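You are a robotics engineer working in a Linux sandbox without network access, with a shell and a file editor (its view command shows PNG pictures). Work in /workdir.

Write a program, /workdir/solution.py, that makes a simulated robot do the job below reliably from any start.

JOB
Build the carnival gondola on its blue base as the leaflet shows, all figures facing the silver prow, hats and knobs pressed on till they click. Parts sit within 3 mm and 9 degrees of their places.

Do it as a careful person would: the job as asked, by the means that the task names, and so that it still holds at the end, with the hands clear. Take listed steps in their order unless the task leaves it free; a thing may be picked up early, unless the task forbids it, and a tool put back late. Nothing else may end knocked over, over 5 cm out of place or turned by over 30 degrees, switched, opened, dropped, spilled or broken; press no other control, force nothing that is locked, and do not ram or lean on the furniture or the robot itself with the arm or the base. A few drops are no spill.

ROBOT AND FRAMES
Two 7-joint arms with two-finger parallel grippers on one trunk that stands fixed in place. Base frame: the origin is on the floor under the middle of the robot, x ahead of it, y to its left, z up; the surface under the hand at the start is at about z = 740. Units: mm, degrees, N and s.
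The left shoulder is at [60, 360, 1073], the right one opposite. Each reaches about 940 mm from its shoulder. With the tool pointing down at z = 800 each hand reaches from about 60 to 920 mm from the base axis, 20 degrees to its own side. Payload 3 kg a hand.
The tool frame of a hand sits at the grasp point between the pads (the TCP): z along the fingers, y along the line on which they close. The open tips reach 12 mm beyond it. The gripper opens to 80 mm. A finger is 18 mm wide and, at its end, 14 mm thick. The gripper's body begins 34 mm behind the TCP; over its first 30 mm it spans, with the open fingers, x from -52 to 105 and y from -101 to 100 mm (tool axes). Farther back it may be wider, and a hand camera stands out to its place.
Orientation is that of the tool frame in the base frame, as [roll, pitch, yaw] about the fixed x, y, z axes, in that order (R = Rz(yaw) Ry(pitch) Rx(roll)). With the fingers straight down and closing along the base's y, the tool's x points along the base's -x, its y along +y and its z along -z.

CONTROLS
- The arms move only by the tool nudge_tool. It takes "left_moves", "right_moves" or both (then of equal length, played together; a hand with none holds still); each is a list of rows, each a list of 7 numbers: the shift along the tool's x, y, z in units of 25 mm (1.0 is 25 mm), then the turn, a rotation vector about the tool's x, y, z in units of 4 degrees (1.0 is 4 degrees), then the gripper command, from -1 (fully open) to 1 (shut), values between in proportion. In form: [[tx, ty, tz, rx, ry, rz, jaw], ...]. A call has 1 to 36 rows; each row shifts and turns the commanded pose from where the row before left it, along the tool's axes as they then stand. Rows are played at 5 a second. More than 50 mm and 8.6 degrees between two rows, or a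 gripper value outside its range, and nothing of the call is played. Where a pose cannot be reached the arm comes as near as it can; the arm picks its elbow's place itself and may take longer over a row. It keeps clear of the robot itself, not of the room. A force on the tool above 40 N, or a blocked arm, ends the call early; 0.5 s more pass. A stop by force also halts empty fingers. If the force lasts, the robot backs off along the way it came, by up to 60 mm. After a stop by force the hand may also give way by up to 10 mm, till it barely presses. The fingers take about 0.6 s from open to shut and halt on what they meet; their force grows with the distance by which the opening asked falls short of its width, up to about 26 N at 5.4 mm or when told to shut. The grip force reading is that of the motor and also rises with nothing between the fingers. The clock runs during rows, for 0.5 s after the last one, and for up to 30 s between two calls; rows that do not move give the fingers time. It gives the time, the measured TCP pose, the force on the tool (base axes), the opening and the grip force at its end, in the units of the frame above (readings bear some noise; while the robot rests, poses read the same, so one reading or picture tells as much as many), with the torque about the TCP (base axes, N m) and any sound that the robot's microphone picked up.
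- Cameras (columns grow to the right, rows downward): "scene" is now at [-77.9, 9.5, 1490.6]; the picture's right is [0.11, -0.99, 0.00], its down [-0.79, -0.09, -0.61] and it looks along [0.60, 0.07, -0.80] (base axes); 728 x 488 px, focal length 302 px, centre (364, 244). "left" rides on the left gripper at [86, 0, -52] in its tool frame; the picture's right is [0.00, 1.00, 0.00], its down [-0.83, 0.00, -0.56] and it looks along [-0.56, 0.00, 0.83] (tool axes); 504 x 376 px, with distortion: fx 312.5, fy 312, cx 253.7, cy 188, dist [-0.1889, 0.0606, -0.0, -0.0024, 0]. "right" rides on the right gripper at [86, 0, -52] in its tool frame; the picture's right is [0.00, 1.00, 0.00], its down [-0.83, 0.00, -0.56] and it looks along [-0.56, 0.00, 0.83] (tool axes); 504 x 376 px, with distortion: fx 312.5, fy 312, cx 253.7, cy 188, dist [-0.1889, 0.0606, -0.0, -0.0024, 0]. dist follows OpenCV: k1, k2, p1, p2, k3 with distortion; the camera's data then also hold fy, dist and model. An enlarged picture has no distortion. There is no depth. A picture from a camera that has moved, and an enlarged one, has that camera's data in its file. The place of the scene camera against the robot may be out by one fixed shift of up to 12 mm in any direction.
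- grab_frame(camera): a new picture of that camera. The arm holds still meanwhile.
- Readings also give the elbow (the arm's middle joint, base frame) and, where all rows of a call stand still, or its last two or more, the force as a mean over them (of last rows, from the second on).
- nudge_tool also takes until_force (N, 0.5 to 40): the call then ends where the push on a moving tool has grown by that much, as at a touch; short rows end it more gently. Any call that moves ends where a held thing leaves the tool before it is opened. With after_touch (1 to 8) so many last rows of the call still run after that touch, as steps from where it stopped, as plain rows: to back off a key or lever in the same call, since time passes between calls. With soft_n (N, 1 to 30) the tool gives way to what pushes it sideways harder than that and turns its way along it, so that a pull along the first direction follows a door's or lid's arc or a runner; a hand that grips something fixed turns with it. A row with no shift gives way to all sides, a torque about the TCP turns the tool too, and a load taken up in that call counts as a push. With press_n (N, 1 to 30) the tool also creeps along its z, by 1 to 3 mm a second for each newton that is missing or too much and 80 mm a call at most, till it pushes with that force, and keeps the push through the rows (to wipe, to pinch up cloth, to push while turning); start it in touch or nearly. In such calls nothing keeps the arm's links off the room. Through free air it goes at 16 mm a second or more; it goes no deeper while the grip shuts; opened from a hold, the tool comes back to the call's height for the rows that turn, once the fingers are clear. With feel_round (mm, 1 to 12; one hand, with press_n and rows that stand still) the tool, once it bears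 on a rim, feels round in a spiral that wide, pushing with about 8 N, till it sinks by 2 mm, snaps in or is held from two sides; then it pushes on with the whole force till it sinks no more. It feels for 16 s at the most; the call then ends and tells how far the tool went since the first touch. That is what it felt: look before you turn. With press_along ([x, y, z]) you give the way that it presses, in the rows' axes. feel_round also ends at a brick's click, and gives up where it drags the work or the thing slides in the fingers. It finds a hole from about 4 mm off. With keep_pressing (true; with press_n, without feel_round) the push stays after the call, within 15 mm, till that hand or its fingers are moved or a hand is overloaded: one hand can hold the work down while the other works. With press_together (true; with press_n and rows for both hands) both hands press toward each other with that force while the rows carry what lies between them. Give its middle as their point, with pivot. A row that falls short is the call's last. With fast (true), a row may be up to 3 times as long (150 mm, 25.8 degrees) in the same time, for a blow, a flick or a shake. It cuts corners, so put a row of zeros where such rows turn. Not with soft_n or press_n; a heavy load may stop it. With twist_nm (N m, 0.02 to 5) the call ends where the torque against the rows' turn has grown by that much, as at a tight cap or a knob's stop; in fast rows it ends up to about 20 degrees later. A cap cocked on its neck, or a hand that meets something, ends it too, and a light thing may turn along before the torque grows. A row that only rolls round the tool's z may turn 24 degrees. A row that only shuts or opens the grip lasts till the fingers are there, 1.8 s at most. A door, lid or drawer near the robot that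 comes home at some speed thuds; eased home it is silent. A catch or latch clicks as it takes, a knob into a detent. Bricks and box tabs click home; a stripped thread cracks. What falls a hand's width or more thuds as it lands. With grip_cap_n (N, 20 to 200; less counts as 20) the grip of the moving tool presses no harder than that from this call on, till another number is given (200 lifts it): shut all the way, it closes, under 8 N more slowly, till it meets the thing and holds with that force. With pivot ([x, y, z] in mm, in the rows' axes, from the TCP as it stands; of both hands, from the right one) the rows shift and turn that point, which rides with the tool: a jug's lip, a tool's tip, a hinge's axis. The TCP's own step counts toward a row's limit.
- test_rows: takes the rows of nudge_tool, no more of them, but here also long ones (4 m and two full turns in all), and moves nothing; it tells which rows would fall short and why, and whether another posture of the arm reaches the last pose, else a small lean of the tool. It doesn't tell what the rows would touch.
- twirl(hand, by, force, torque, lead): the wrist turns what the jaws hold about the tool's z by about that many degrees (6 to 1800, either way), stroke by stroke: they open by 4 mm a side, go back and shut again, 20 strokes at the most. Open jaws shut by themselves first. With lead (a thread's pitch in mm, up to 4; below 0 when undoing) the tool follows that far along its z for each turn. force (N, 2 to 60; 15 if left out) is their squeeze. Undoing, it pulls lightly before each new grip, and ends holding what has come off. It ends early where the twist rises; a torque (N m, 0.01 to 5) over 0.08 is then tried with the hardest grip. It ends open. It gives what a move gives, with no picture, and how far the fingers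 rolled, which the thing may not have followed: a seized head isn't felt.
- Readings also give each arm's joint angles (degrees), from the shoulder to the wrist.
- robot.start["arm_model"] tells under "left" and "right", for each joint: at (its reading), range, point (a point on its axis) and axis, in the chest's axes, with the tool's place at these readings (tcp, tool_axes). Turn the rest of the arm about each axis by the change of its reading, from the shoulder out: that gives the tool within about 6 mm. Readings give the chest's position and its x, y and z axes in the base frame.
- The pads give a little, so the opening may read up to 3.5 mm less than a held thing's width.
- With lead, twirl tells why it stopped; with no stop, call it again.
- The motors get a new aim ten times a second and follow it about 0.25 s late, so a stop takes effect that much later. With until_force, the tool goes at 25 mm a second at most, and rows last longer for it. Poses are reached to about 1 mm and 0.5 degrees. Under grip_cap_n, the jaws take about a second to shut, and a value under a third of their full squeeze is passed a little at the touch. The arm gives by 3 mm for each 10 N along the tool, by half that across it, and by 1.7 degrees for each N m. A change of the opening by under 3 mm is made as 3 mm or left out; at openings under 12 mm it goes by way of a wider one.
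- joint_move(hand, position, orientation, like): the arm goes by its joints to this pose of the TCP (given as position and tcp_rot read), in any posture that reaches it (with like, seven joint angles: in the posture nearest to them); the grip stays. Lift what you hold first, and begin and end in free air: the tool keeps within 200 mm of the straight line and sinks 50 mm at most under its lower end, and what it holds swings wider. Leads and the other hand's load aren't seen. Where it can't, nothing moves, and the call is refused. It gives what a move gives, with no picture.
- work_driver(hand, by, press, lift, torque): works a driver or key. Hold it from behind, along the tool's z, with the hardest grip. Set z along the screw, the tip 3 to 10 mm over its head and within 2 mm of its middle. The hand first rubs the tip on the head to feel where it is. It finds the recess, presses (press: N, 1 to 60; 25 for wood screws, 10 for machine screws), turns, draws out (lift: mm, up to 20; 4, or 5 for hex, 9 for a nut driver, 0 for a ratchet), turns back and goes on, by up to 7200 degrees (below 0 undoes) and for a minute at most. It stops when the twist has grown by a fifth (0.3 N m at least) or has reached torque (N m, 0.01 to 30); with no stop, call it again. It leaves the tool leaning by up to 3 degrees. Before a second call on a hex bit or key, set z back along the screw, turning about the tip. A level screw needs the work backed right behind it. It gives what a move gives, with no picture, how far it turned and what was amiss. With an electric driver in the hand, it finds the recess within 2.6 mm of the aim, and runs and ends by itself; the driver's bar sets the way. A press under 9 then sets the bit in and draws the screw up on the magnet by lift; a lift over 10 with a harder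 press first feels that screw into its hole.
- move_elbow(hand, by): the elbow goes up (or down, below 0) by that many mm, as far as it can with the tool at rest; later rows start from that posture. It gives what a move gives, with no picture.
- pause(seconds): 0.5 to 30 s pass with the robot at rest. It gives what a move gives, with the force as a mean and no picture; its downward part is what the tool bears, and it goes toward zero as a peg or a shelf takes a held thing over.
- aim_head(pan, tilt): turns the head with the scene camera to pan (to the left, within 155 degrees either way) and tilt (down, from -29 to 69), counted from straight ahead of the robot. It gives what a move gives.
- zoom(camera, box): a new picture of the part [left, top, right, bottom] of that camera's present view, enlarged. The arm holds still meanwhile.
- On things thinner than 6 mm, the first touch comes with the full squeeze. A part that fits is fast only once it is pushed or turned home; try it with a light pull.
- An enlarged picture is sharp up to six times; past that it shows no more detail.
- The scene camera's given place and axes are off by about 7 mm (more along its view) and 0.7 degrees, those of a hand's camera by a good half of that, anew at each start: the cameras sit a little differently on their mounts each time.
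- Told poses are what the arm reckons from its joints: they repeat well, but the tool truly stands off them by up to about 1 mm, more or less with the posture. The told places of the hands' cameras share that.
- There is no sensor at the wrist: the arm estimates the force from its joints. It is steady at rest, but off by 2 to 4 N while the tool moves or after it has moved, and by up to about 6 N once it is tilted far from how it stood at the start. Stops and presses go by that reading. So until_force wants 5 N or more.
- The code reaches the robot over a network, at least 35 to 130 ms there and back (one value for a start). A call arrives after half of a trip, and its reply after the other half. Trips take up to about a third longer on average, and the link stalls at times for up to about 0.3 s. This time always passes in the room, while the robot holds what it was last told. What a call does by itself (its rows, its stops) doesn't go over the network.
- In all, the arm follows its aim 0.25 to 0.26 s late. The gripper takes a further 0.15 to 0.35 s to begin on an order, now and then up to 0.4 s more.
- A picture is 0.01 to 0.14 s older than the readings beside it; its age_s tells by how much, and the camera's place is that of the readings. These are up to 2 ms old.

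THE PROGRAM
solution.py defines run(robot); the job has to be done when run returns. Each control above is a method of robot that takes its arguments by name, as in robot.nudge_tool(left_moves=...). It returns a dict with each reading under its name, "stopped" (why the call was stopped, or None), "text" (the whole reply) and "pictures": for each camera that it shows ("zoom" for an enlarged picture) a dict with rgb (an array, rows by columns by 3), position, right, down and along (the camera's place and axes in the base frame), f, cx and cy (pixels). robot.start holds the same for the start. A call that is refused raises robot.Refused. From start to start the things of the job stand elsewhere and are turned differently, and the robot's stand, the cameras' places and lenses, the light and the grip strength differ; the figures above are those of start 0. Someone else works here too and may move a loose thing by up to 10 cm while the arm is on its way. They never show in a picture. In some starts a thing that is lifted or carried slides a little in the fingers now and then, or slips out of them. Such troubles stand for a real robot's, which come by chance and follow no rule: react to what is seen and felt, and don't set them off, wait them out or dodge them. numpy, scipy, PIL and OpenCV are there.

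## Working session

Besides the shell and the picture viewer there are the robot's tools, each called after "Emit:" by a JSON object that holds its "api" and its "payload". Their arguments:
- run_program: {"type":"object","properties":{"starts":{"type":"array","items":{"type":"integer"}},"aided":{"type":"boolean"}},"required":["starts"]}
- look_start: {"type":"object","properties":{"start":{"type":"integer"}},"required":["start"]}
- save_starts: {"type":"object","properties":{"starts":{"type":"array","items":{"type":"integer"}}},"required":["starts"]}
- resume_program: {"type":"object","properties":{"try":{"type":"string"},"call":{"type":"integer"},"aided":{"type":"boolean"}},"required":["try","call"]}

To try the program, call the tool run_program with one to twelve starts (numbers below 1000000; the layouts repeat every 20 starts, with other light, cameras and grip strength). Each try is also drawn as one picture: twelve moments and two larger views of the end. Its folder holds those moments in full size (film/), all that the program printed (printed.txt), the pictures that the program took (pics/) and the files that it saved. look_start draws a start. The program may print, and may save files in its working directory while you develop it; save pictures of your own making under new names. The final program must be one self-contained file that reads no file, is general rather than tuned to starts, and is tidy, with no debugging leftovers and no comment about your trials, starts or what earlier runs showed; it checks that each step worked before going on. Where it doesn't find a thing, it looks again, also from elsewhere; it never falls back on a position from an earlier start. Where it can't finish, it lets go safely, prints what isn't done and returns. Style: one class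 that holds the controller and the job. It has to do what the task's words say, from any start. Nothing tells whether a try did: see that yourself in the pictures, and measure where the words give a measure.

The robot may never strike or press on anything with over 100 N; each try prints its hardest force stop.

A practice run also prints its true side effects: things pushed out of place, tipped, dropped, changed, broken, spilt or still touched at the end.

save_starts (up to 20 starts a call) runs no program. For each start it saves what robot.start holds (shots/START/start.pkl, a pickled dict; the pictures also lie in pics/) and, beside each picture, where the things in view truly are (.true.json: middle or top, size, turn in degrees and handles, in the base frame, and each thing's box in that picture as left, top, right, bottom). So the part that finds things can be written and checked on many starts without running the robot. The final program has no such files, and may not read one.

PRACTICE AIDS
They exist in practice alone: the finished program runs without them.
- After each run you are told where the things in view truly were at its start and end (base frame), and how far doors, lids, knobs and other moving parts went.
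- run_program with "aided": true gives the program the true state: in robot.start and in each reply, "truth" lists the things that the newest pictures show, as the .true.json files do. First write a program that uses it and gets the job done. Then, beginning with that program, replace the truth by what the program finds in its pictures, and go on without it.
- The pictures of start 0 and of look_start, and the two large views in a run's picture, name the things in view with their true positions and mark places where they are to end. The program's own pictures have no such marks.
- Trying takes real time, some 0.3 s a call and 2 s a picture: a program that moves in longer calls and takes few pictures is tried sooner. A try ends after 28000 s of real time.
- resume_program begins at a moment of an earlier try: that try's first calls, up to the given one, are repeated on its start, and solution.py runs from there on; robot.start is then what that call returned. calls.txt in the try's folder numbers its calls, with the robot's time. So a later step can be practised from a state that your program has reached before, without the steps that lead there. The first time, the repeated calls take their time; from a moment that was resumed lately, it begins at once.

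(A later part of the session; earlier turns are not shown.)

```bash
cd /workdir && awk '/PLAN blue pole direct right.*780/{p=1} /PLAN first knob/{p=0} /PLAN second knob direct right.*1018/{p=1} /no way to grip the second/{p=0} p' runs/022_start62/log.txt | sed -E 's/ +/ /g; s/drift \[[^]]*\]//; s/: the force on the tool changed.*//' | cut -c1-230; ls runs/022_start62/show | grep -E "blue|second" | tr '\n' ' '
```

```text
PLAN blue pole direct right 3.87 31 31 tilts [9, 68] call 780
 pregrasp 0.76 [-0.87 -0.2 -0.53]
 grip 9.9 11 [-0.44 -0.36 0.78 -0.22 0.07 0.07]
 size_up 0.87 [0.59 0.73 0.49 0.55 0.68 0.92 0.78 0.9 ] moved [ 1.82 -0.41 5.81 0.1 -0.01 -0. ]  rel [ 0.91 -0.09 37.38 0.13 0.23 -0. ] par [-0.3 -0.48 1.04 -0.11 0.12 -0.14]
 size_up 0.74 [0.5 0.77 0.47 0.65 0.54 0.89 0.62 0.85] moved [-0.14 0.29 0.99 0.09 0.63 1.1 ]  rel [-0.69 0.55 19.63 0.4 0.96 0. ] par [-0.33 -0.51 2.29 -0.17 0.3 -0.27]
 # 811 nudge_tool ["stopped in row 13 (right hand)
 in 11.33 [10.65 0.09 -3.87 0.26 0.06 0.02] [1.2, 4.0, -3.6]
 size_up 0.63 [0.49 0.73 0.35 0.55 0.54 0.92 0.79 0.9 ] moved [ 0.18 0.11 -1.2 0.28 0.07 -1.39]  rel [ 0.8 0.53 28.08 0.19 -0.24 -0. ] par [-0.35 -0.4 1.04 -0.01 0.09 -0.19]
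 size_up 0.70 [0.5 0.77 0.44 0.64 0.55 0.9 0.61 0.86] moved [-0.24 0.1 1.24 -0.03 -0.16 0.58]  rel [-0.5 0.09 19.55 0.13 0.28 0. ] par [-0.4 -0.48 2.24 -0.16 0.21 -0.16]
 # 824 nudge_tool ["stopped in row 21 (right hand)
 in 4.06 [ 3.76 0.5 -1.64 -0.02 -0.21 -0.01] [-0.2, 5.1, -3.2]
 size_up 0.59 [0.35 0.38 0.41 0.59 0.44 0.9 0.83 0.87] moved [ 1.28 -2.5 -0.51 -2.15 -6.17 0.45]  rel [ 1.2 -2.48 -0.4 -1.91 -6.19 0. ] par [-0.43 -0.53 2.12 -0.07 0.46 -0.22]
 NOT DONE blue pole 4.83 6.5 t 1535.6
 inspect blue pole 2 0.92 [579.61 -59.52 758.41 8.41 -0.22 162.89]
PLAN blue pole direct left 0.08 31 31 tilts [6, 0] call 842
 pregrasp 0.79 [-1.06 0.04 -0.08]
 grip 10.6 11 [-0.03 -0.23 0.27 0.05 0.05 0.11]
 size_up 0.89 [0.52 0.63 0.6 0.51 0.84 0.94 0.78 0.89] moved [-0.74 0.34 0.57 -0.13 0.23 -1.78]  rel [-0.49 -0.27 31.53 0.02 0.29 -0. ] par [-0.31 -0.36 1.47 0.21 0.02 0.04]
 size_up 0.83 [0.49 0.58 0.56 0.51 0.84 0.93 0.79 0.91] moved [ 0.28 0.02 0.21 0.25 -0.48 1.57]  rel [ 0.33 0.05 20.39 0.22 -0.45 0. ] par [-0.43 -0.38 1.52 0.13 0.06 -0.02]
 # 871 nudge_tool ["stopped in row 15 (left hand)
 in 11.89 [ -0.16 0.45 -11.89 0.17 -0.03 -0.05] [-0.5, 0.5, 0.4]
 size_up 0.87 [0.51 0.57 0.58 0.49 0.84 0.93 0.78 0.91] moved [ 0.27 0.68 -0.17 0.26 0.08 -1.98]  rel [ 0.27 0.66 28.33 -0.08 0.1 -0. ] par [-0.41 -0.09 1.31 0.14 0.01 0.02]
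 size_up 0.86 [0.52 0.63 0.55 0.5 0.82 0.93 0.8 0.92] moved [ 0.16 -0.52 0.15 -0.29 -0.06 -1.28]  rel [ 0.52 -0.66 20.39 -0.42 0.08 0. ] par [-0.58 -0.41 1.49 0.09 0.05 -0.05]
 in 4.39 [ 0.12 -0.05 -4.39 -0.3 -0.15 -0.09] [0.1, 0.4, 8.6]
 size_up 0.86 [0.5 0.72 0.57 0.69 0.83 0.9 0.83 0.88] moved [ 0.25 -0.15 -1.55 0.03 -0.07 0.11]  rel [ 0.15 0.07 -1.7 -0.01 0.04 -0. ] par [-0.67 -0.2 1.63 0.05 0.16 -0.01]
 DONE blue pole 1.71 0.0 t 1617.0
PLAN second knob direct right 4.73 34 34 tilts [54, 60] call 1018
 pregrasp 1.18 [ 0.36 -0.28 2.06]
 grip 13.3 14 [ 0.02 0.68 -0.28 -0.13 0.14 0.14]
 size_up 0.99 [0.76 0.77 0.41 0.36] moved [ 0.53 -0.61 0.28 -0.62 0.08 -0.06]  rel [ 1.14 -0.54 23.59 -1.3 0.06 -0. ] par [-0.18 0.09 2.14 -0.46 0.07 -0.32]
 size_up 1.02 [0.79 0.81 0.43 0.5 ] moved [-0.02 0.07 0.16 0.2 -0.09 -0.6 ]  rel [ 0.73 -0.27 9.78 0.2 0.01 -0. ] par [ 0.01 0.15 4.63 -0.59 0.23 -0.38]
 in 2.08 [-1.66 -0.11 -1.3 0.21 0.08 -0.09] [-0.6, 5.3, 3.8]
 size_up 0.91 [0.64 0.71 0.66 0.72] moved [ 1.54 0.01 2.2 0.61 -0.18 -1.91]  rel [ 0.06 -0.08 0.68 0.94 -3.4 0. ] par [-1.39 0.46 6.15 -1.22 -2.96 -0.46]
 DONE second knob 0.85 3.5 t 1928.7
 touch right [ 0.23 0.35 -0.31 0.1 -0.1 0. ] [-1.0, 2.9, 4.7]
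 press 12 False [ 0.02 -0.71 0.09 0.2 -0. -0. ] [-1.5, 1.6, 11.2]
 press 19 False [ 0.87 -2.41 0.39 0.5 0.1 -0. ] [-0.2, 2.3, 18.0]
 press 25 False [-0.2 -0.5 0.89 0.7 0.2 -0. ] [0.1, 4.5, 23.8]
 press 30 False [ 0.37 -0.22 0.99 0.8 0.2 -0. ] [-0.2, 2.4, 30.0]
 inspect second knob 2 1.07 [ 576.32 -67.51 863.48 4.54 2.55 -104.77]
PLAN second knob direct right 0.04 34 34 tilts [5, 0] call 1069
 pregrasp 1.05 [-0.11 -0.77 0.85]
 grip 13.3 14 [-0.3 0.02 0.02 -0.07 -0.05 -0.05]
 size_up 1.05 [0.81 0.79 0.37 0.14] moved [-0.43 -0. -0.47 -0.11 -0.14 0.19]  rel [-1.49 0.63 23.9 1.98 5.16 -0. ] par [-3.63 1.73 1.36 2.04 5.29 -0.16]
 size_up 1.04 [0.78 0.79 0.5 0.14] moved [ 0.02 0.08 0.05 0.08 -0.12 -0.64]  rel [-1.61 0.67 11.18 0.08 2.67 0. ] par [-5.17 2.21 2.65 2.09 7.97 -1.29]
 # 1092 nudge_tool ["stopped in row 13 (right hand)
 in 3.96 [-0.45 -0.12 -3.96 0.31 -0.41 -0.07] [-0.5, 3.1, 2.5]
 size_up 1.02 [0.78 0.77 0.3 0.11] moved [ 0.08 -0.04 -0.42 0.03 0.12 0.62]  rel [ 1.87 -1.59 21.18 -3.39 -9.16 0. ] par [ 0.56 -0.74 2.5 -0.99 -1.2 0.26]
 size_up 1.08 [0.82 0.8 0.23 0.09] moved [-0. 0.04 0.41 -0.15 -0.29 -0.2 ]  rel [ 2.26 1.57 10.18 -0.86 -0.14 0. ] par [ 2.68 0.61 4.65 -1.34 -0.7 -0.25]
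 in -1.51 [ 0.4 0.21 1.5 -0.2 0.25 0.01] [-1.9, 2.4, 1.2]
 size_up 0.04 [0.13 0.2 0.24 0.34] moved [-7.14 0.24 0.3 -1.16 2.6 -0.32]  rel [-5.09 -1.41 0.73 -1.28 -2.37 0. ] par [ 4.81 -1.03 3.84 -1.49 -5.67 0.24]
 NOT DONE second knob 5.64 2.7 t 2016.9
 inspect second knob 2 0.06 [566.98 -67.41 886.72 116.52 -0.52 112.61]
 inspect second knob 3 0.14 [569.81 -77.61 867.47 -47.56 1.62 -45.39]
 spot second knob [0.01 0.78]
 inspect second knob 2 1.14 [724.22 47.81 745.68 82.05 -39.29 27.7 ]
050_bluepole.png 051_bluepole.png 052_bluepole.png 053_bluepole.png 054_bluepole.png 055_bluepole.png 056_bluepole.png 057_bluepole.png 058_bluepole.png 059_bluepole.png 060_bluepole.png 061_bluepole.png 062_bluepole.png 067_secondknob.png 068_secondknob.png 069_secondknob.png 070_secondknob.png 071_secondknob.png 072_secondknob.png 073_secondknob.png 074_secondknob.png 075_secondknob.png 076_secondknob.png 077_secondknob.png 078_secondknob.png 
```

```bash
cd /workdir && ls && cat build.sh && cat dev/cases.py && wc src/*.py && cat dev/main.py dev/rec.py
```

```text
build.sh
dev
mont.py
pics
runs
shots
solution.py
src
src_017
start0
#!/bin/sh
# build.sh            : final build (lines ending in #D are dropped)
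# build.sh dev/..py   : dev build
cd /workdir
if [ $# = 0 ]; then cat src/*.py | grep -v '#D$' > solution.py; else cat src/*.py "$@" > solution.py; fi
python -c "import ast;ast.parse(open('solution.py').read())"; wc -l solution.py
CASES={
60:(None,{'curl':('seat',30,12,0),'comb':('seat',25,-14,10),'lantern':('seat',30,0,35),'oar':('seat',40,0,-30),'red pole':('seat',40,10,-20)}),
61:(None,{'comb':('seat',40,15,0),'seat':('seat',30,0,-25),'gondolier':('seat',40,-15,0),'straw hat':('seat',30,0,-25),'first knob':('seat',20,-40,-20)}),
62:(None,{'hull':('seat',40,-10,10),'lady':('seat',40,0,-30),'gentleman':('seat',50,5,15),'black hat':('seat',30,0,25),'blue pole':('seat',90,-40,0),'second knob':('seat',20,15,0)}),
}
   196    965   7318 src/1_geom.py
   217   1596  11205 src/2_models.py
   191   1209   9756 src/3_vision.py
   330   2131  16827 src/3b_search.py
   198   1292  10086 src/4_arm.py
   913   5930  52176 src/6_job.py
  2045  13123 107368 total
_N=[0]; os.makedirs('show',exist_ok=True)
def SHOW(views,bodies,label=''):
    ims=[]
    for v in views:
        sc=min(376/v.size[1],700/v.size[0]); im=cv2.resize(np.clip(v.rgb[:,:,::-1]*1.3,0,255).astype(np.uint8),None,fx=sc,fy=sc,interpolation=cv2.INTER_AREA)
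        for b,c in zip(bodies,[(0,255,0),(255,255,0),(255,0,255),(255,0,255)]+[(0,255,0)]*20):
            for p in ((outline(v,b,400)[1]+.5)*sc-.5).round().astype(int): im[min(p[1],im.shape[0]-1),min(p[0],im.shape[1]-1)]=c
        ims.append(np.pad(im[::-1,::-1],[(0,377-im.shape[0]),(0,2),(0,0)]))
    im=np.ascontiguousarray(np.hstack(ims)); _N[0]+=1
    cv2.putText(im,'%d %s %s'%(_N[0],bodies[0].name,label),(3,370),0,.6,(0,255,255),1); cv2.imwrite('show/%03d_%s.png'%(_N[0],bodies[0].name.replace(' ','')),im)
def sabotage(j,todo):
    """dev: lets a part fall once after it is picked. todo: name -> (height, tilt) at a free place, or ('seat', height, dx, dy)"""
    pick=j.pick
    def g(part,plan):
        pick(part,plan); s=todo.pop(part.name,None); hand=plan.hand
        if not s: return
        if s[0]=='seat': tool=shift(s[2],s[3],part.depth+s[1])@plan.goal@inv(hand.hold)
        else:
            T=np.array([shift(*p+s[0]*UP)@turn(z=w)@DOWN@turn(y=s[1])@turn(x=s[2]) for p in j.free_places(part)[:1] for w in range(10,360,40)])
            tool=T[postures(hand.arm,T)[1].argmin()]
        j.travel(hand,tool); hand.load=None; j.set_jaw(hand,60); j.forget(part); raise RuntimeError('SABOTAGE '+part.name)
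    j.pick=g
def run(robot):
    sys.stdout=open('log.txt','w',buffering=1); cv2.setNumThreads(1)
    j=GondolaBuilder(Rec(robot)); only,todo=CASES.get(int(os.getcwd().split('start')[-1]),(None,{}))
    sabotage(j,todo)
    if only:
        add=j.add; j.add=lambda p:add(p) if p.name in only else None
    try: j.build()
    except Exception: traceback.print_exc(file=sys.stdout)
    print('END not done:',[p.name for p in j.parts if not p.done and (not only or p.name in only)],'t',j.reading['t'],'cpu %.0f'%time.process_time())
    sys.stdout=sys.__stdout__; print(' '*3000)
import pickle,time,os,sys,traceback
np.set_printoptions(precision=2,suppress=True,linewidth=220)
def pv(T): return np.r_[T[:3,3],np.degrees(Rotation.from_matrix(T[:3,:3]).as_rotvec())]
class Rec:
    """records all calls; pictures are kept as PNG bytes"""
    def __init__(s,robot):
        s._r=robot; s.start=robot.start; s.Refused=robot.Refused; s._f=open('rec.pkl','wb'); s.n=0; s._put('start',{},robot.start)
    def _put(s,name,kw,o):
        if isinstance(o,dict):
            o=dict(o); o['pictures']={k:dict(p,rgb=cv2.imencode('.png',np.asarray(p['rgb'],np.uint8),[cv2.IMWRITE_PNG_COMPRESSION,1])[1]) for k,p in (o.get('pictures') or {}).items()}
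        pickle.dump((name,kw,o),s._f); s._f.flush()
    def __getattr__(s,name):
        def call(**kw):
            s.n+=1
            try: o=getattr(s._r,name)(**kw)
            except s.Refused as e: s._put(name,kw,str(e)); print('   REFUSED',s.n,name,e); raise
            s._put(name,kw,o); s.last=o
            extra=[l for l in o['text'].split('\n') if l and not l.startswith(('left_','right_','chest','head','t:','stops so far')) and 'joints allow' not in l] if name!='zoom' else []
            if extra: print('   #',s.n,name,extra)
            return o
        return call
```

```bash
cd /workdir && cat src/6_job.py | head -420
```

```text
# --------------------------------------------------------------------------------------------- job


class GondolaBuilder:
    def __init__(self, robot):
        self.robot, self.reading = robot, robot.start
        pictures = robot.start["pictures"]
        chest = frame(np.transpose(robot.start["chest axes"]), robot.start["chest position"])
        self.hands = [Record(name=name, arm=make_arm(robot.start["arm_model"][name], chest), lens=pictures[name],
                             mount=MOUNT, jaw=80.0, load=None, hold=None, tried=[]) for name in ("left", "right")]
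        for hand, other in zip(self.hands, self.hands[::-1]):
            hand.aim, hand.other = self.tool(hand), other
        self.head = Record(name="scene", lens=pictures["scene"], camera=told_camera(pictures["scene"]))
        self.table = TABLE
        self.settled, self.current, self.last_seen, self.random = True, None, None, np.random.default_rng(0)
        self.parts = kit()
        self.base, self.board, self.leaflet, self.surroundings = (
            Record(name=name, mesh=mesh(shell, 20), pose=None, done=False)
            for name, shell in (("base", base_shell()), ("board", board_shell()), ("leaflet", leaflet_shell()),
                                ("surroundings", surroundings_shell())))
        named = {thing.name: thing for thing in [self.base, *self.parts]}
        for part in self.parts:
            part.parent = named[part.parent]

    # readings

    def tool(self, hand):
        rotation = Rotation.from_euler("xyz", self.reading[hand.name + "_tcp_rot"], degrees=True)
        return frame(rotation.as_matrix(), self.reading[hand.name + "_position"])

    def joints(self, hand):
        return np.radians(self.reading[hand.name + "_joint angles"])

    def width(self, hand):
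        return self.reading[hand.name + "_width"]

    def gripper(self, hand):
        """The bodies of the two fingers and of the palm."""
        shapes = [(FINGER, pose) for pose in finger_poses(self.width(hand))] + [(PALM, np.eye(4))]
        return [Record(name=(hand.name, k), mesh=shape, pose=self.tool(hand) @ pose) for k, (shape, pose) in enumerate(shapes)]

    def things(self, *left_out):
        """All that is known to stand on the table."""
        names = [thing.name for thing in (*left_out, *(hand.load for hand in self.hands)) if thing]
        return [thing for thing in (self.base, self.board, self.leaflet, *self.parts)
                if thing.pose is not None and thing.name not in names]

    # moves

    def note(self, reading):
        self.reading, self.settled = reading, False
        if self.current and any(sound in reading["text"] for sound in ("snap", "click")):
            self.current.clicked = True
        for hand in self.hands:
            part = hand.load
            if part:
                part.pose = self.tool(hand) @ hand.hold
                if self.width(hand) < 1.5:
                    hand.load = None
                    self.forget(part)
                    raise RuntimeError(f"the {part.name} slipped out of the fingers")

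    def forget(self, part):
        if self.last_seen is None:
            self.last_seen = middle_of(part)
        part.pose, part.measured = None, False

    def glide(self, hand, *legs, **options):
        """Moves the tool along straight legs, each a goal and the mm for a row. Tells whether it got there."""
        poses = [hand.aim]
        for goal, mm in legs:
            poses += line(poses[-1], goal, mm, min(mm, 6))
        for first in range(0, len(poses) - 1, 36):
            stretch = poses[first:first + 37]
            rows = [[*(inv(a) @ b)[:3, 3] / 25, *np.degrees(turn_between(a, b)) / 4, 1 - hand.jaw / 40]
                    for a, b in zip(stretch, stretch[1:])]
            self.reading = self.robot.nudge_tool(**{hand.name + "_moves": np.array(rows).tolist()}, **options)
            stopped = self.reading["stopped"]
            hand.aim = self.tool(hand) if stopped else stretch[-1]
            self.note(self.reading)
            if stopped:
                return False
        return True

    def set_jaw(self, hand, width):
        if hand.jaw != min(width, 80.0):
            hand.jaw = min(width, 80.0)
            self.glide(hand, (hand.aim, 1), (hand.aim, 1))

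    def route(self, hand, goal):
        """The lowest clear way across to a place over the goal: its poses, their postures and the room for the other arm."""
        arm, start = hand.arm, hand.aim
        heights = relief(self.things() + [self.surroundings] * (self.surroundings.pose is not None), 20, self.table + 52)
        points = np.vstack([PALM_PROBES[::5], finger_probes(self.width(hand))[::8]])
        if hand.load:
            points = np.vstack([points, apply(hand.hold, hand.load.mesh.skin[:500])])
        level = min(start[2, 3], goal[2, 3])
        while level < self.table + 500:
            ends = np.array([shift(z=max(level - pose[2, 3], 0)) @ pose for pose in (start, goal)])
            (first,), _ = postures(arm, ends[:1], self.joints(hand)[None])
            (last,), (awkward,) = postures(arm, ends[1:], postures(arm, [goal])[0])
            if np.isinf(awkward):
                return None
            length = max(gap(*ends)[0], 90 * np.abs(last - first).max())
            count = 1 + int(length / (120 if hand.load else 320))
            seeds = np.linspace(first, last, count + 1)
            poses = forward(arm, seeds)[0]
            straight = poses.copy()
            straight[:, :3, 3] = np.linspace(*ends[:, :3, 3], count + 1)
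            joints, awkward = postures(arm, straight, seeds)
            reached = np.isfinite(awkward)
            poses[reached], seeds[reached] = straight[reached], joints[reached]
            poses[[0, -1]] = ends
            passed = np.vstack([np.linspace(a, b, 3 + int(length / count / 18)) for a, b in zip(seeds, seeds[1:])])
            short = 18 + max(sunk(heights, forward(arm, passed)[0], points).max(), arm_sunk(heights, arm, passed).max())
            if short <= 0:
                room = arm_gaps(arm, passed, hand.other.arm, self.joints(hand.other))
                return Record(poses=poses, joints=seeds, crowded=room.min() < min(room[0] - 5, 10))
            level += max(short, 10)
        return None

    def swing(self, hand, pose, joints):
        """Moves the arm to a pose by its joints, or in a straight line if the robot finds no way for that."""
        angles = Rotation.from_matrix(pose[:3, :3]).as_euler("xyz", degrees=True)
        try:
            self.reading = self.robot.joint_move(hand=hand.name, position=pose[:3, 3].tolist(), orientation=angles.tolist(),
                                                 like=np.degrees(joints).tolist())
        except self.robot.Refused:
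            self.glide(hand, (pose, 20))
        else:
            hand.aim = self.tool(hand) if self.reading["stopped"] else pose
            self.note(self.reading)
        if self.reading["stopped"] or gap(self.tool(hand), pose)[0] > 12:
            raise RuntimeError(self.reading["stopped"] or "the arm fell short")

    def travel(self, hand, goal):
        """Takes the hand up as far as needed, across by its joints, and down to the goal."""
        route = self.route(hand, goal)
        if route and route.crowded and not hand.other.load:
            self.park(hand.other)
        if not route:
            raise RuntimeError("no clear way")
        if route.poses[0][2, 3] > hand.aim[2, 3] + 1:
            self.glide(hand, (route.poses[0], 15 if hand.load else 30))
        for pose, joints in zip(route.poses[1:], route.joints[1:]):
            self.swing(hand, pose, joints)
        if hand.aim[2, 3] > goal[2, 3] + 0.1 and not self.glide(hand, (goal, 12)):
            raise RuntimeError(self.reading["stopped"])

    def park(self, hand):
        rest = shift(240, np.sign(hand.arm.points[0, 1]) * 660, self.table + 340) @ DOWN
        if gap(hand.aim, rest)[0] > 5:
            self.travel(hand, rest)

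    # pictures

    def camera(self, eye):
        return eye.camera if eye is self.head else self.tool(eye) @ eye.mount

    def lens_pixels(self, eye, points):
        """Where points are in the plain picture of a camera."""
        local = apply(inv(self.camera(eye)), points)
        flat = np.clip(local[:, :2] / np.maximum(local[:, 2:], 1), -1.3, 1.3)
        k1, k2 = eye.lens.get("dist", (0, 0))[:2]
        square = (flat ** 2).sum(1, keepdims=True)
        return flat * (1 + k1 * square + k2 * square ** 2) * eye.lens["f"] + [eye.lens["cx"], eye.lens["cy"]]

    def picture(self, eye, points, enlarged=1.0):
        """A view of the points by the head or a hand, joined from several pictures if one is not enlarged enough."""
        if not self.settled:
            self.note(self.robot.pause(seconds=0.6))
            self.settled = True
        size = np.array(eye.lens["rgb"].shape[1::-1])
        pixels = self.lens_pixels(eye, points).clip(0, size)
        low, high = pixels.min(0), pixels.max(0)
        box = np.ceil(size * np.clip(((high - low + 4) / size).max(), 1 / 6, 1 / enlarged))
        counts = np.where(enlarged > 1, 1 + np.ceil((high - low - box).clip(0) / (0.9 * box)), 1).astype(int)
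        tiles = []
        for cell in np.ndindex(*counts):
            corner = (low + high - box) / 2 + 0.9 * box * (cell - (counts - 1) / 2)
            corner = corner.round().clip(0, size - box)
            reply = self.robot.zoom(camera=eye.name, box=np.r_[corner, corner + box].astype(int).tolist())
            tiles.append(reply["pictures"]["zoom"])
        f = tiles[0]["f"]
        starts = np.array([[-tile["cx"] * f / tile["f"], -tile["cy"] * f / tile["f"]] for tile in tiles])
        whole = np.max([start + size * f / tile["f"] for start, tile in zip(starts, tiles)], 0) - starts.min(0)
        rgb = np.zeros((*whole.round().astype(int)[::-1], 3), np.uint8)
        for start, tile in zip(starts - starts.min(0), tiles):
            factor = f / tile["f"]
            cv2.warpAffine(np.asarray(tile["rgb"], np.uint8), np.c_[factor * np.eye(2), start + (factor - 1) / 2],
                           rgb.shape[1::-1], rgb, borderMode=cv2.BORDER_TRANSPARENT)
        grippers = {hand.name: self.gripper(hand) for hand in self.hands}
        scene = [self.base, self.board, self.leaflet, *self.parts, *grippers["left"], *grippers["right"]]
        return make_view(rgb, self.camera(eye), f, -starts.min(0) - 0.5, scene, eye=eye, grippers=grippers)

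    def viewpoints(self, hand, target, rises, distances):
        """Clear poses from which the hand's camera looks down on the target at these angles, with their costs."""
        sight = hand.mount @ turn(x=-8)
        poses = np.array([shift(*target) @ turn(z=way) @ DOWN @ turn(y=rise - 48) @ shift(*-apply(sight, [0, 0, distance]))
                          for way in range(0, 360, 15) for rise in rises for distance in distances])
        joints, costs = postures(hand.arm, poses)
        heights = relief(self.things() + [self.surroundings], 20, self.table + 52)
        costs[np.maximum(sunk(heights, poses, np.r_[PALM_PROBES[::5], finger_probes(80)[::8]]),
                         arm_sunk(heights, hand.arm, joints)) > -22] = np.inf
        room = arm_gaps(hand.arm, joints, hand.other.arm, self.joints(hand.other))
        costs += np.where(room < 25, np.inf if hand.other.load else 1.0, 0) + 0.1 * np.abs(joints - self.joints(hand)).max(1)
        return [(cost + repeats(hand, pose), pose) for cost, pose in zip(costs, poses) if np.isfinite(cost)]

    def take_stand(self, hands, target, rises, distances, drawback):
        """Takes one of the hands to where its camera has the least drawback, and returns that hand."""
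        stands = [(cost + drawback((pose @ hand.mount)[:3, 3]), hand, pose)
                  for hand in hands for cost, pose in self.viewpoints(hand, target, rises, distances)]
        for _, hand, pose in sorted(stands, key=lambda stand: stand[0])[:25]:
            route = self.route(hand, pose)
            if route and not (route.crowded and hand.other.load):
                hand.tried.append(pose)
                self.travel(hand, pose)
                self.set_jaw(hand, 80)
                return hand
        raise RuntimeError("no place to look from")

    # getting ready

    def calibrate(self, hand):
        """Finds where the camera sits on the hand from pictures of the fingers."""
        def finger_views(width, groups, margin):
            self.set_jaw(hand, width)
            fingers = self.gripper(hand)
            return [self.picture(hand, np.vstack([around(fingers[k], margin) for k in group])) for group in groups]

        def adjust(views, slack, reaches):
            fit(views, [], [(views, slack)], lambda view: view.grippers[hand.name][:2], reaches)
            hand.mount = inv(self.tool(hand)) @ views[0].camera

        view, = finger_views(30, [(0, 1)], 14)
        shell = sum((placed(pose, finger_shell()) for pose in finger_poses(self.width(hand))), [])
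        view.scene, tool, axes = [], self.tool(hand), view.camera[:3, :3]
        poses = [shift(*depth * axes[:, 2]) @ tool for depth in range(-18, 19, 3)]
        _, pose = seek([view], Record(name="fingers", mesh=mesh(shell)), poses, grid(0.7, 18, 18, 0) @ axes.T, 1.5)[0]
        view.camera = tool @ inv(pose) @ view.camera
        adjust([view], leeway(3, 0.2), (2, 1.5, 1, 0.6, 0.4))
        views = finger_views(4, [(0, 1)], 1) + finger_views(42, [(0,), (1,)], 1) + finger_views(80, [(0,), (1,)], 1)
        adjust(views, leeway(2, 0.5), (1, 0.7, 0.5, 0.3, 0.2, 0.15, 0.15))
        return np.mean([max(edge_match(view, finger) for finger in view.grippers[hand.name][:2]) for view in views])

    def find_base(self):
        """Finds the base with the head, if need be with the arms out of the way and the head turned."""
        for pan in (0, 30, -30, None):
            view = self.picture(self.head, [[x, y, self.table] for x in (250, 1000) for y in (-450, 450)])
            pose = blue_slab(view)
            if pose is not None:
                break
            if pan is None:
                raise RuntimeError("the base is not to be seen")
            for hand in self.hands:
                self.park(hand)
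            self.note(self.robot.aim_head(pan=pan, tilt=52))
            self.head.camera = told_camera(self.robot.grab_frame(camera="scene")["pictures"]["scene"])
        both = Record(name="base", mesh=BASE_ON_BOARD)
        sight = unit(pose[:3, 3] - view.camera[:3, 3])
        poses = [shift(*depth * sight) @ pose @ turn(z=way + more)
                 for depth in range(-40, 41, 10) for way in (0, 180) for more in range(-3, 4)]
        guesses = [body_at(both, pose) for _, pose in seek([view], both, poses, grid(3, 24, 24, 0), 0.3)[:3]]
        for guess in guesses:
            fit([view], [(guess, leeway(10, [1, 1, 3]))], reaches=np.geomspace(8, 2, 8))
        view.base = max(guesses, key=lambda guess: edge_match(view, guess)).pose
        self.set_base(view.base)
        return view

    def set_base(self, pose):
        self.base.pose = self.board.pose = self.surroundings.pose = shift(*pose[:3, 3]) @ turn(z=np.degrees(np.arctan2(pose[1, 0], pose[0, 0])))

    def view_base(self, hand):
        """Calibrates the camera of a hand over the base and returns its view of it."""
        side = np.sign(hand.arm.points[0, 1])
        self.park(hand.other)
        for x, y in ((-20, 90), (-110, 60), (-70, 180)):
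            self.travel(hand, shift(*self.base.pose[:3, 3] + [x, side * y, 260]) @ turn(z=-90 * side) @ DOWN @ turn(y=30))
            hand.mount = MOUNT
            match = self.calibrate(hand)
            print("calib", match)  #D
            if match > 0.4:
                return self.picture(hand, around(self.base, 20))
        raise RuntimeError(f"the {hand.name} camera does not show the fingers as it should")

    def get_ready(self):
        """Measures the base with both hands, and by it where the head's camera stands."""
        overview = self.find_base()
        views = [self.view_base(hand) for hand in self.hands]
        guess = Record(name="base", mesh=BASE_ON_BOARD, pose=self.base.pose)
        for view in views:
            view.scene = view.grippers[view.eye.name]
        poses = [shift(z=z) @ guess.pose @ turn(z=way) for z in range(-24, 25, 8) for way in (-1.5, 0, 1.5)]
        _, guess.pose = seek(views, guess, poses, grid(2, 30, 30, 4), 0.5)[0]
        fit(views, [(guess, leeway(5, [0.02, 0.02, 1]))], [([view], STAND) for view in views], reaches=np.geomspace(6, 1, 10))
        print("base", guess.pose[:3, 3], np.array([edge_match(view, guess) for view in views]))  #D
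        if min(edge_match(view, guess) for view in views) < 0.35:
            raise RuntimeError("the base is not clearly to be seen")
        self.set_base(guess.pose)
        self.table = self.base.pose[2, 3] - 26.8
        overview.camera = self.base.pose @ inv(overview.base) @ overview.camera
        fit([overview], [], [([overview], leeway(12, 1))], lambda view: [self.base, self.board], np.geomspace(8, 2, 6))
        self.head.camera, self.base.done = overview.camera, True

    # finding the parts

    def find_leaflet(self):
        view = self.picture(self.head, apply(self.base.pose, [(x, y, z) for x in (-350, 350) for y, z in ((120, -27), (420, 260))]))
        poses = [self.base.pose @ shift(0, 200, -27) @ turn(z=way) for way in range(60, 121, 2)]
        _, self.leaflet.pose = seek([view], self.leaflet, poses, grid(3, 200, 100, 0) @ self.base.pose[:3, :3].T, 0.25)[0]
        fit([view], [(self.leaflet, leeway([8, 8, 0.1], [0.02, 0.02, 2]))], reaches=np.geomspace(10, 2, 6))

    def ground(self, part):
        return relief([thing for thing in self.things(part) if thing.name in ("board", "base", "hull")], 0, self.table)

    def free_areas(self, view):
        """The pixels of a view that show nothing known: first on the table, then in the hull."""
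        x, y, _ = apply(inv(self.base.pose), on_level(view, np.indices(view.size).T, self.table + 15)).T
        table = ((x > -580) & (x < 440) & (y > -290) & (y < 330)).T
        hulls = [thing for thing in self.things() if thing.name == "hull"]
        others = self.things(self.base, self.board, *hulls) + [body for hand in self.hands for body in self.gripper(hand)]
        known = silhouette(view, *others) | (paint_map(view.rgb, "water") > 0.5)
        for body in [self.board, *hulls]:
            known[tuple(outline(view, body, 20000)[1].round().astype(int).T[::-1])] = 1
        known, hull = (cv2.dilate(mask, np.ones((5, 5))) for mask in (known, silhouette(view, *hulls)))
        return table > (known | hull), hull > known

    def candidates(self, view, part):
        """Likenesses and poses of what could be the part in a view, the likeliest places first."""
        eye, view = view.eye, shrunk(view, on_level(view, view.size / 2, self.table), 600, 1.4)
        places = [self.base.pose @ shift(*HOLDERS[part.name], -12)] if part.name in HOLDERS else []
        if part.parent.done and part.views:
            places.append(part.parent.pose @ part.seat)
        for pose in places:
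            yield from fitted([view], part, seek([view], part, [pose], grid(1, 5, 5, 0), density_for(part)), 1)
        for free in self.free_areas(view):
            for place in sightings(view, part, free, self.ground(part)):
                reach = 8 + 1.4 * part.mesh.radius
                close = view if eye is self.head else self.picture(eye, place + circle(reach, 0))
                yield resting_at(close, part, place, self.ground(part), eye is not self.head)

    def spot(self, view, parts):
        """Looks all over a view for those of the parts whose places are not known, the large ones first."""
        for part in sorted(parts, key=lambda part: -part.mesh.radius):
            if part.pose is None:
                found = [(FAINTLY - 0.06 * (view.eye is self.head), None)]
                for score, pose in self.candidates(view, part):
                    if all(np.linalg.norm(apply(pose, part.mesh.middle) - miss) > 15 for _, miss, _, _ in part.misses):
                        found.append((score, pose))
                    if found[-1][0] > (CLEARLY + FAIRLY) / 2:
                        break
                print("   spot", part.name, np.array([score for score, _ in found[1:]]))  #D
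                part.pose = best(found)[1]

    def blocked(self, eye, points, *left_out):
        """The share of the points that things on the table or a loaded hand hide from the eye."""
        loaded = [hand for hand in self.hands if hand.load]
        if any(behind_arm(hand.arm, self.joints(hand), eye, points.mean(0)) for hand in loaded):
            return 1.0
        return hidden(eye, points, self.things(*left_out) + [body for hand in loaded for body in self.gripper(hand)]).mean()

    def inspect(self, parts):
        """Measures parts from two or three sides with the cameras on the hands."""
        def drawback(part, eye):
            middle = middle_of(part)
            points = apply(part.pose, part.mesh.skin[part.mesh.skin[:, 2] > part.depth][:32]) + circle(5, 3, sides=32)
            sameness = sum(max(0, 1 - angle(eye - middle, view.camera[:3, 3] - middle) / 50) for view in part.views)
            return 5 * self.blocked(eye, points, part) + 4 * sameness + 8 * max(0, 0.4 - broadside(part, eye))

        def in_sight(hand, part):
            eye, pixels = self.camera(hand)[:3, 3], self.lens_pixels(hand, around(part, 12))
            return (np.linalg.norm(middle_of(part) - eye) < 380 and drawback(part, eye) < 1
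                    and np.all((pixels > 0) & (pixels < np.array(hand.lens["rgb"].shape[1::-1]) * [1, 0.68])))

        for part in parts:
            part.views = []
        for part in sorted(parts, key=lambda part: -part.mesh.radius):
            for count in (2, 3):
                while len(part.views) < count:
                    hand = self.take_stand(self.hands, middle_of(part), (45, 62), (280,), lambda eye: drawback(part, eye))
                    for other in parts:
                        if other is part or (len(other.views) < 2 and in_sight(hand, other)):
                            other.views.append(self.picture(hand, around(other, 14), 1.8))
                score, pose = recognise(part.views, part, 20, self.ground(part))
                print("   inspect", part.name, count, round(score, 2), pv(pose))  #D
                if score > CLEARLY:
                    break
            if score > FAIRLY:
                part.pose, part.measured = pose, True
            else:
                part.misses.append((score, middle_of(part), pose, part.views))
                self.forget(part)

    def overviews(self):
        """Views of the table, first from the head, then from the hands, beginning where a part was last seen."""
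        for hand in self.hands:
            self.park(hand)
        if self.leaflet.pose is None:
            self.find_leaflet()
        yield self.picture(self.head, apply(self.base.pose, [(x, y, z) for x in (-540, 440) for y, z in ((-280, -27), (230, 20))]), 4.5)
        spots = apply(self.base.pose, [(x, y, -16) for x in (-360, -140, 80, 300) for y in (-140, 60)])
        first = spots[0] if self.last_seen is None else np.r_[self.last_seen[:2], spots[0, 2]]
        for target in sorted([first, first, *spots], key=lambda spot: np.linalg.norm(spot - first)):
            sight = [*self.random.normal(0, 0.3, 2), 1]
            hand = self.take_stand(self.hands, target, (65, 80), (340,), lambda eye: angle(eye - target, sight) / 10)
            yield self.picture(hand, target + oblong(280, 280, 0), 1.8)

    def locate(self, parts):
        """Measures the parts, searching the table for those that are not where they were thought to be.

        If the search shows a part nowhere clearly, it is taken to be where it was seen best."""
        for part in parts:
            part.misses = []
        overviews = self.overviews()
        while True:
            self.inspect([part for part in parts if part.pose is not None and not part.measured])
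            lost = [part for part in parts if not part.measured]
            view = lost and next(overviews, None)
            if not view:
                break
```

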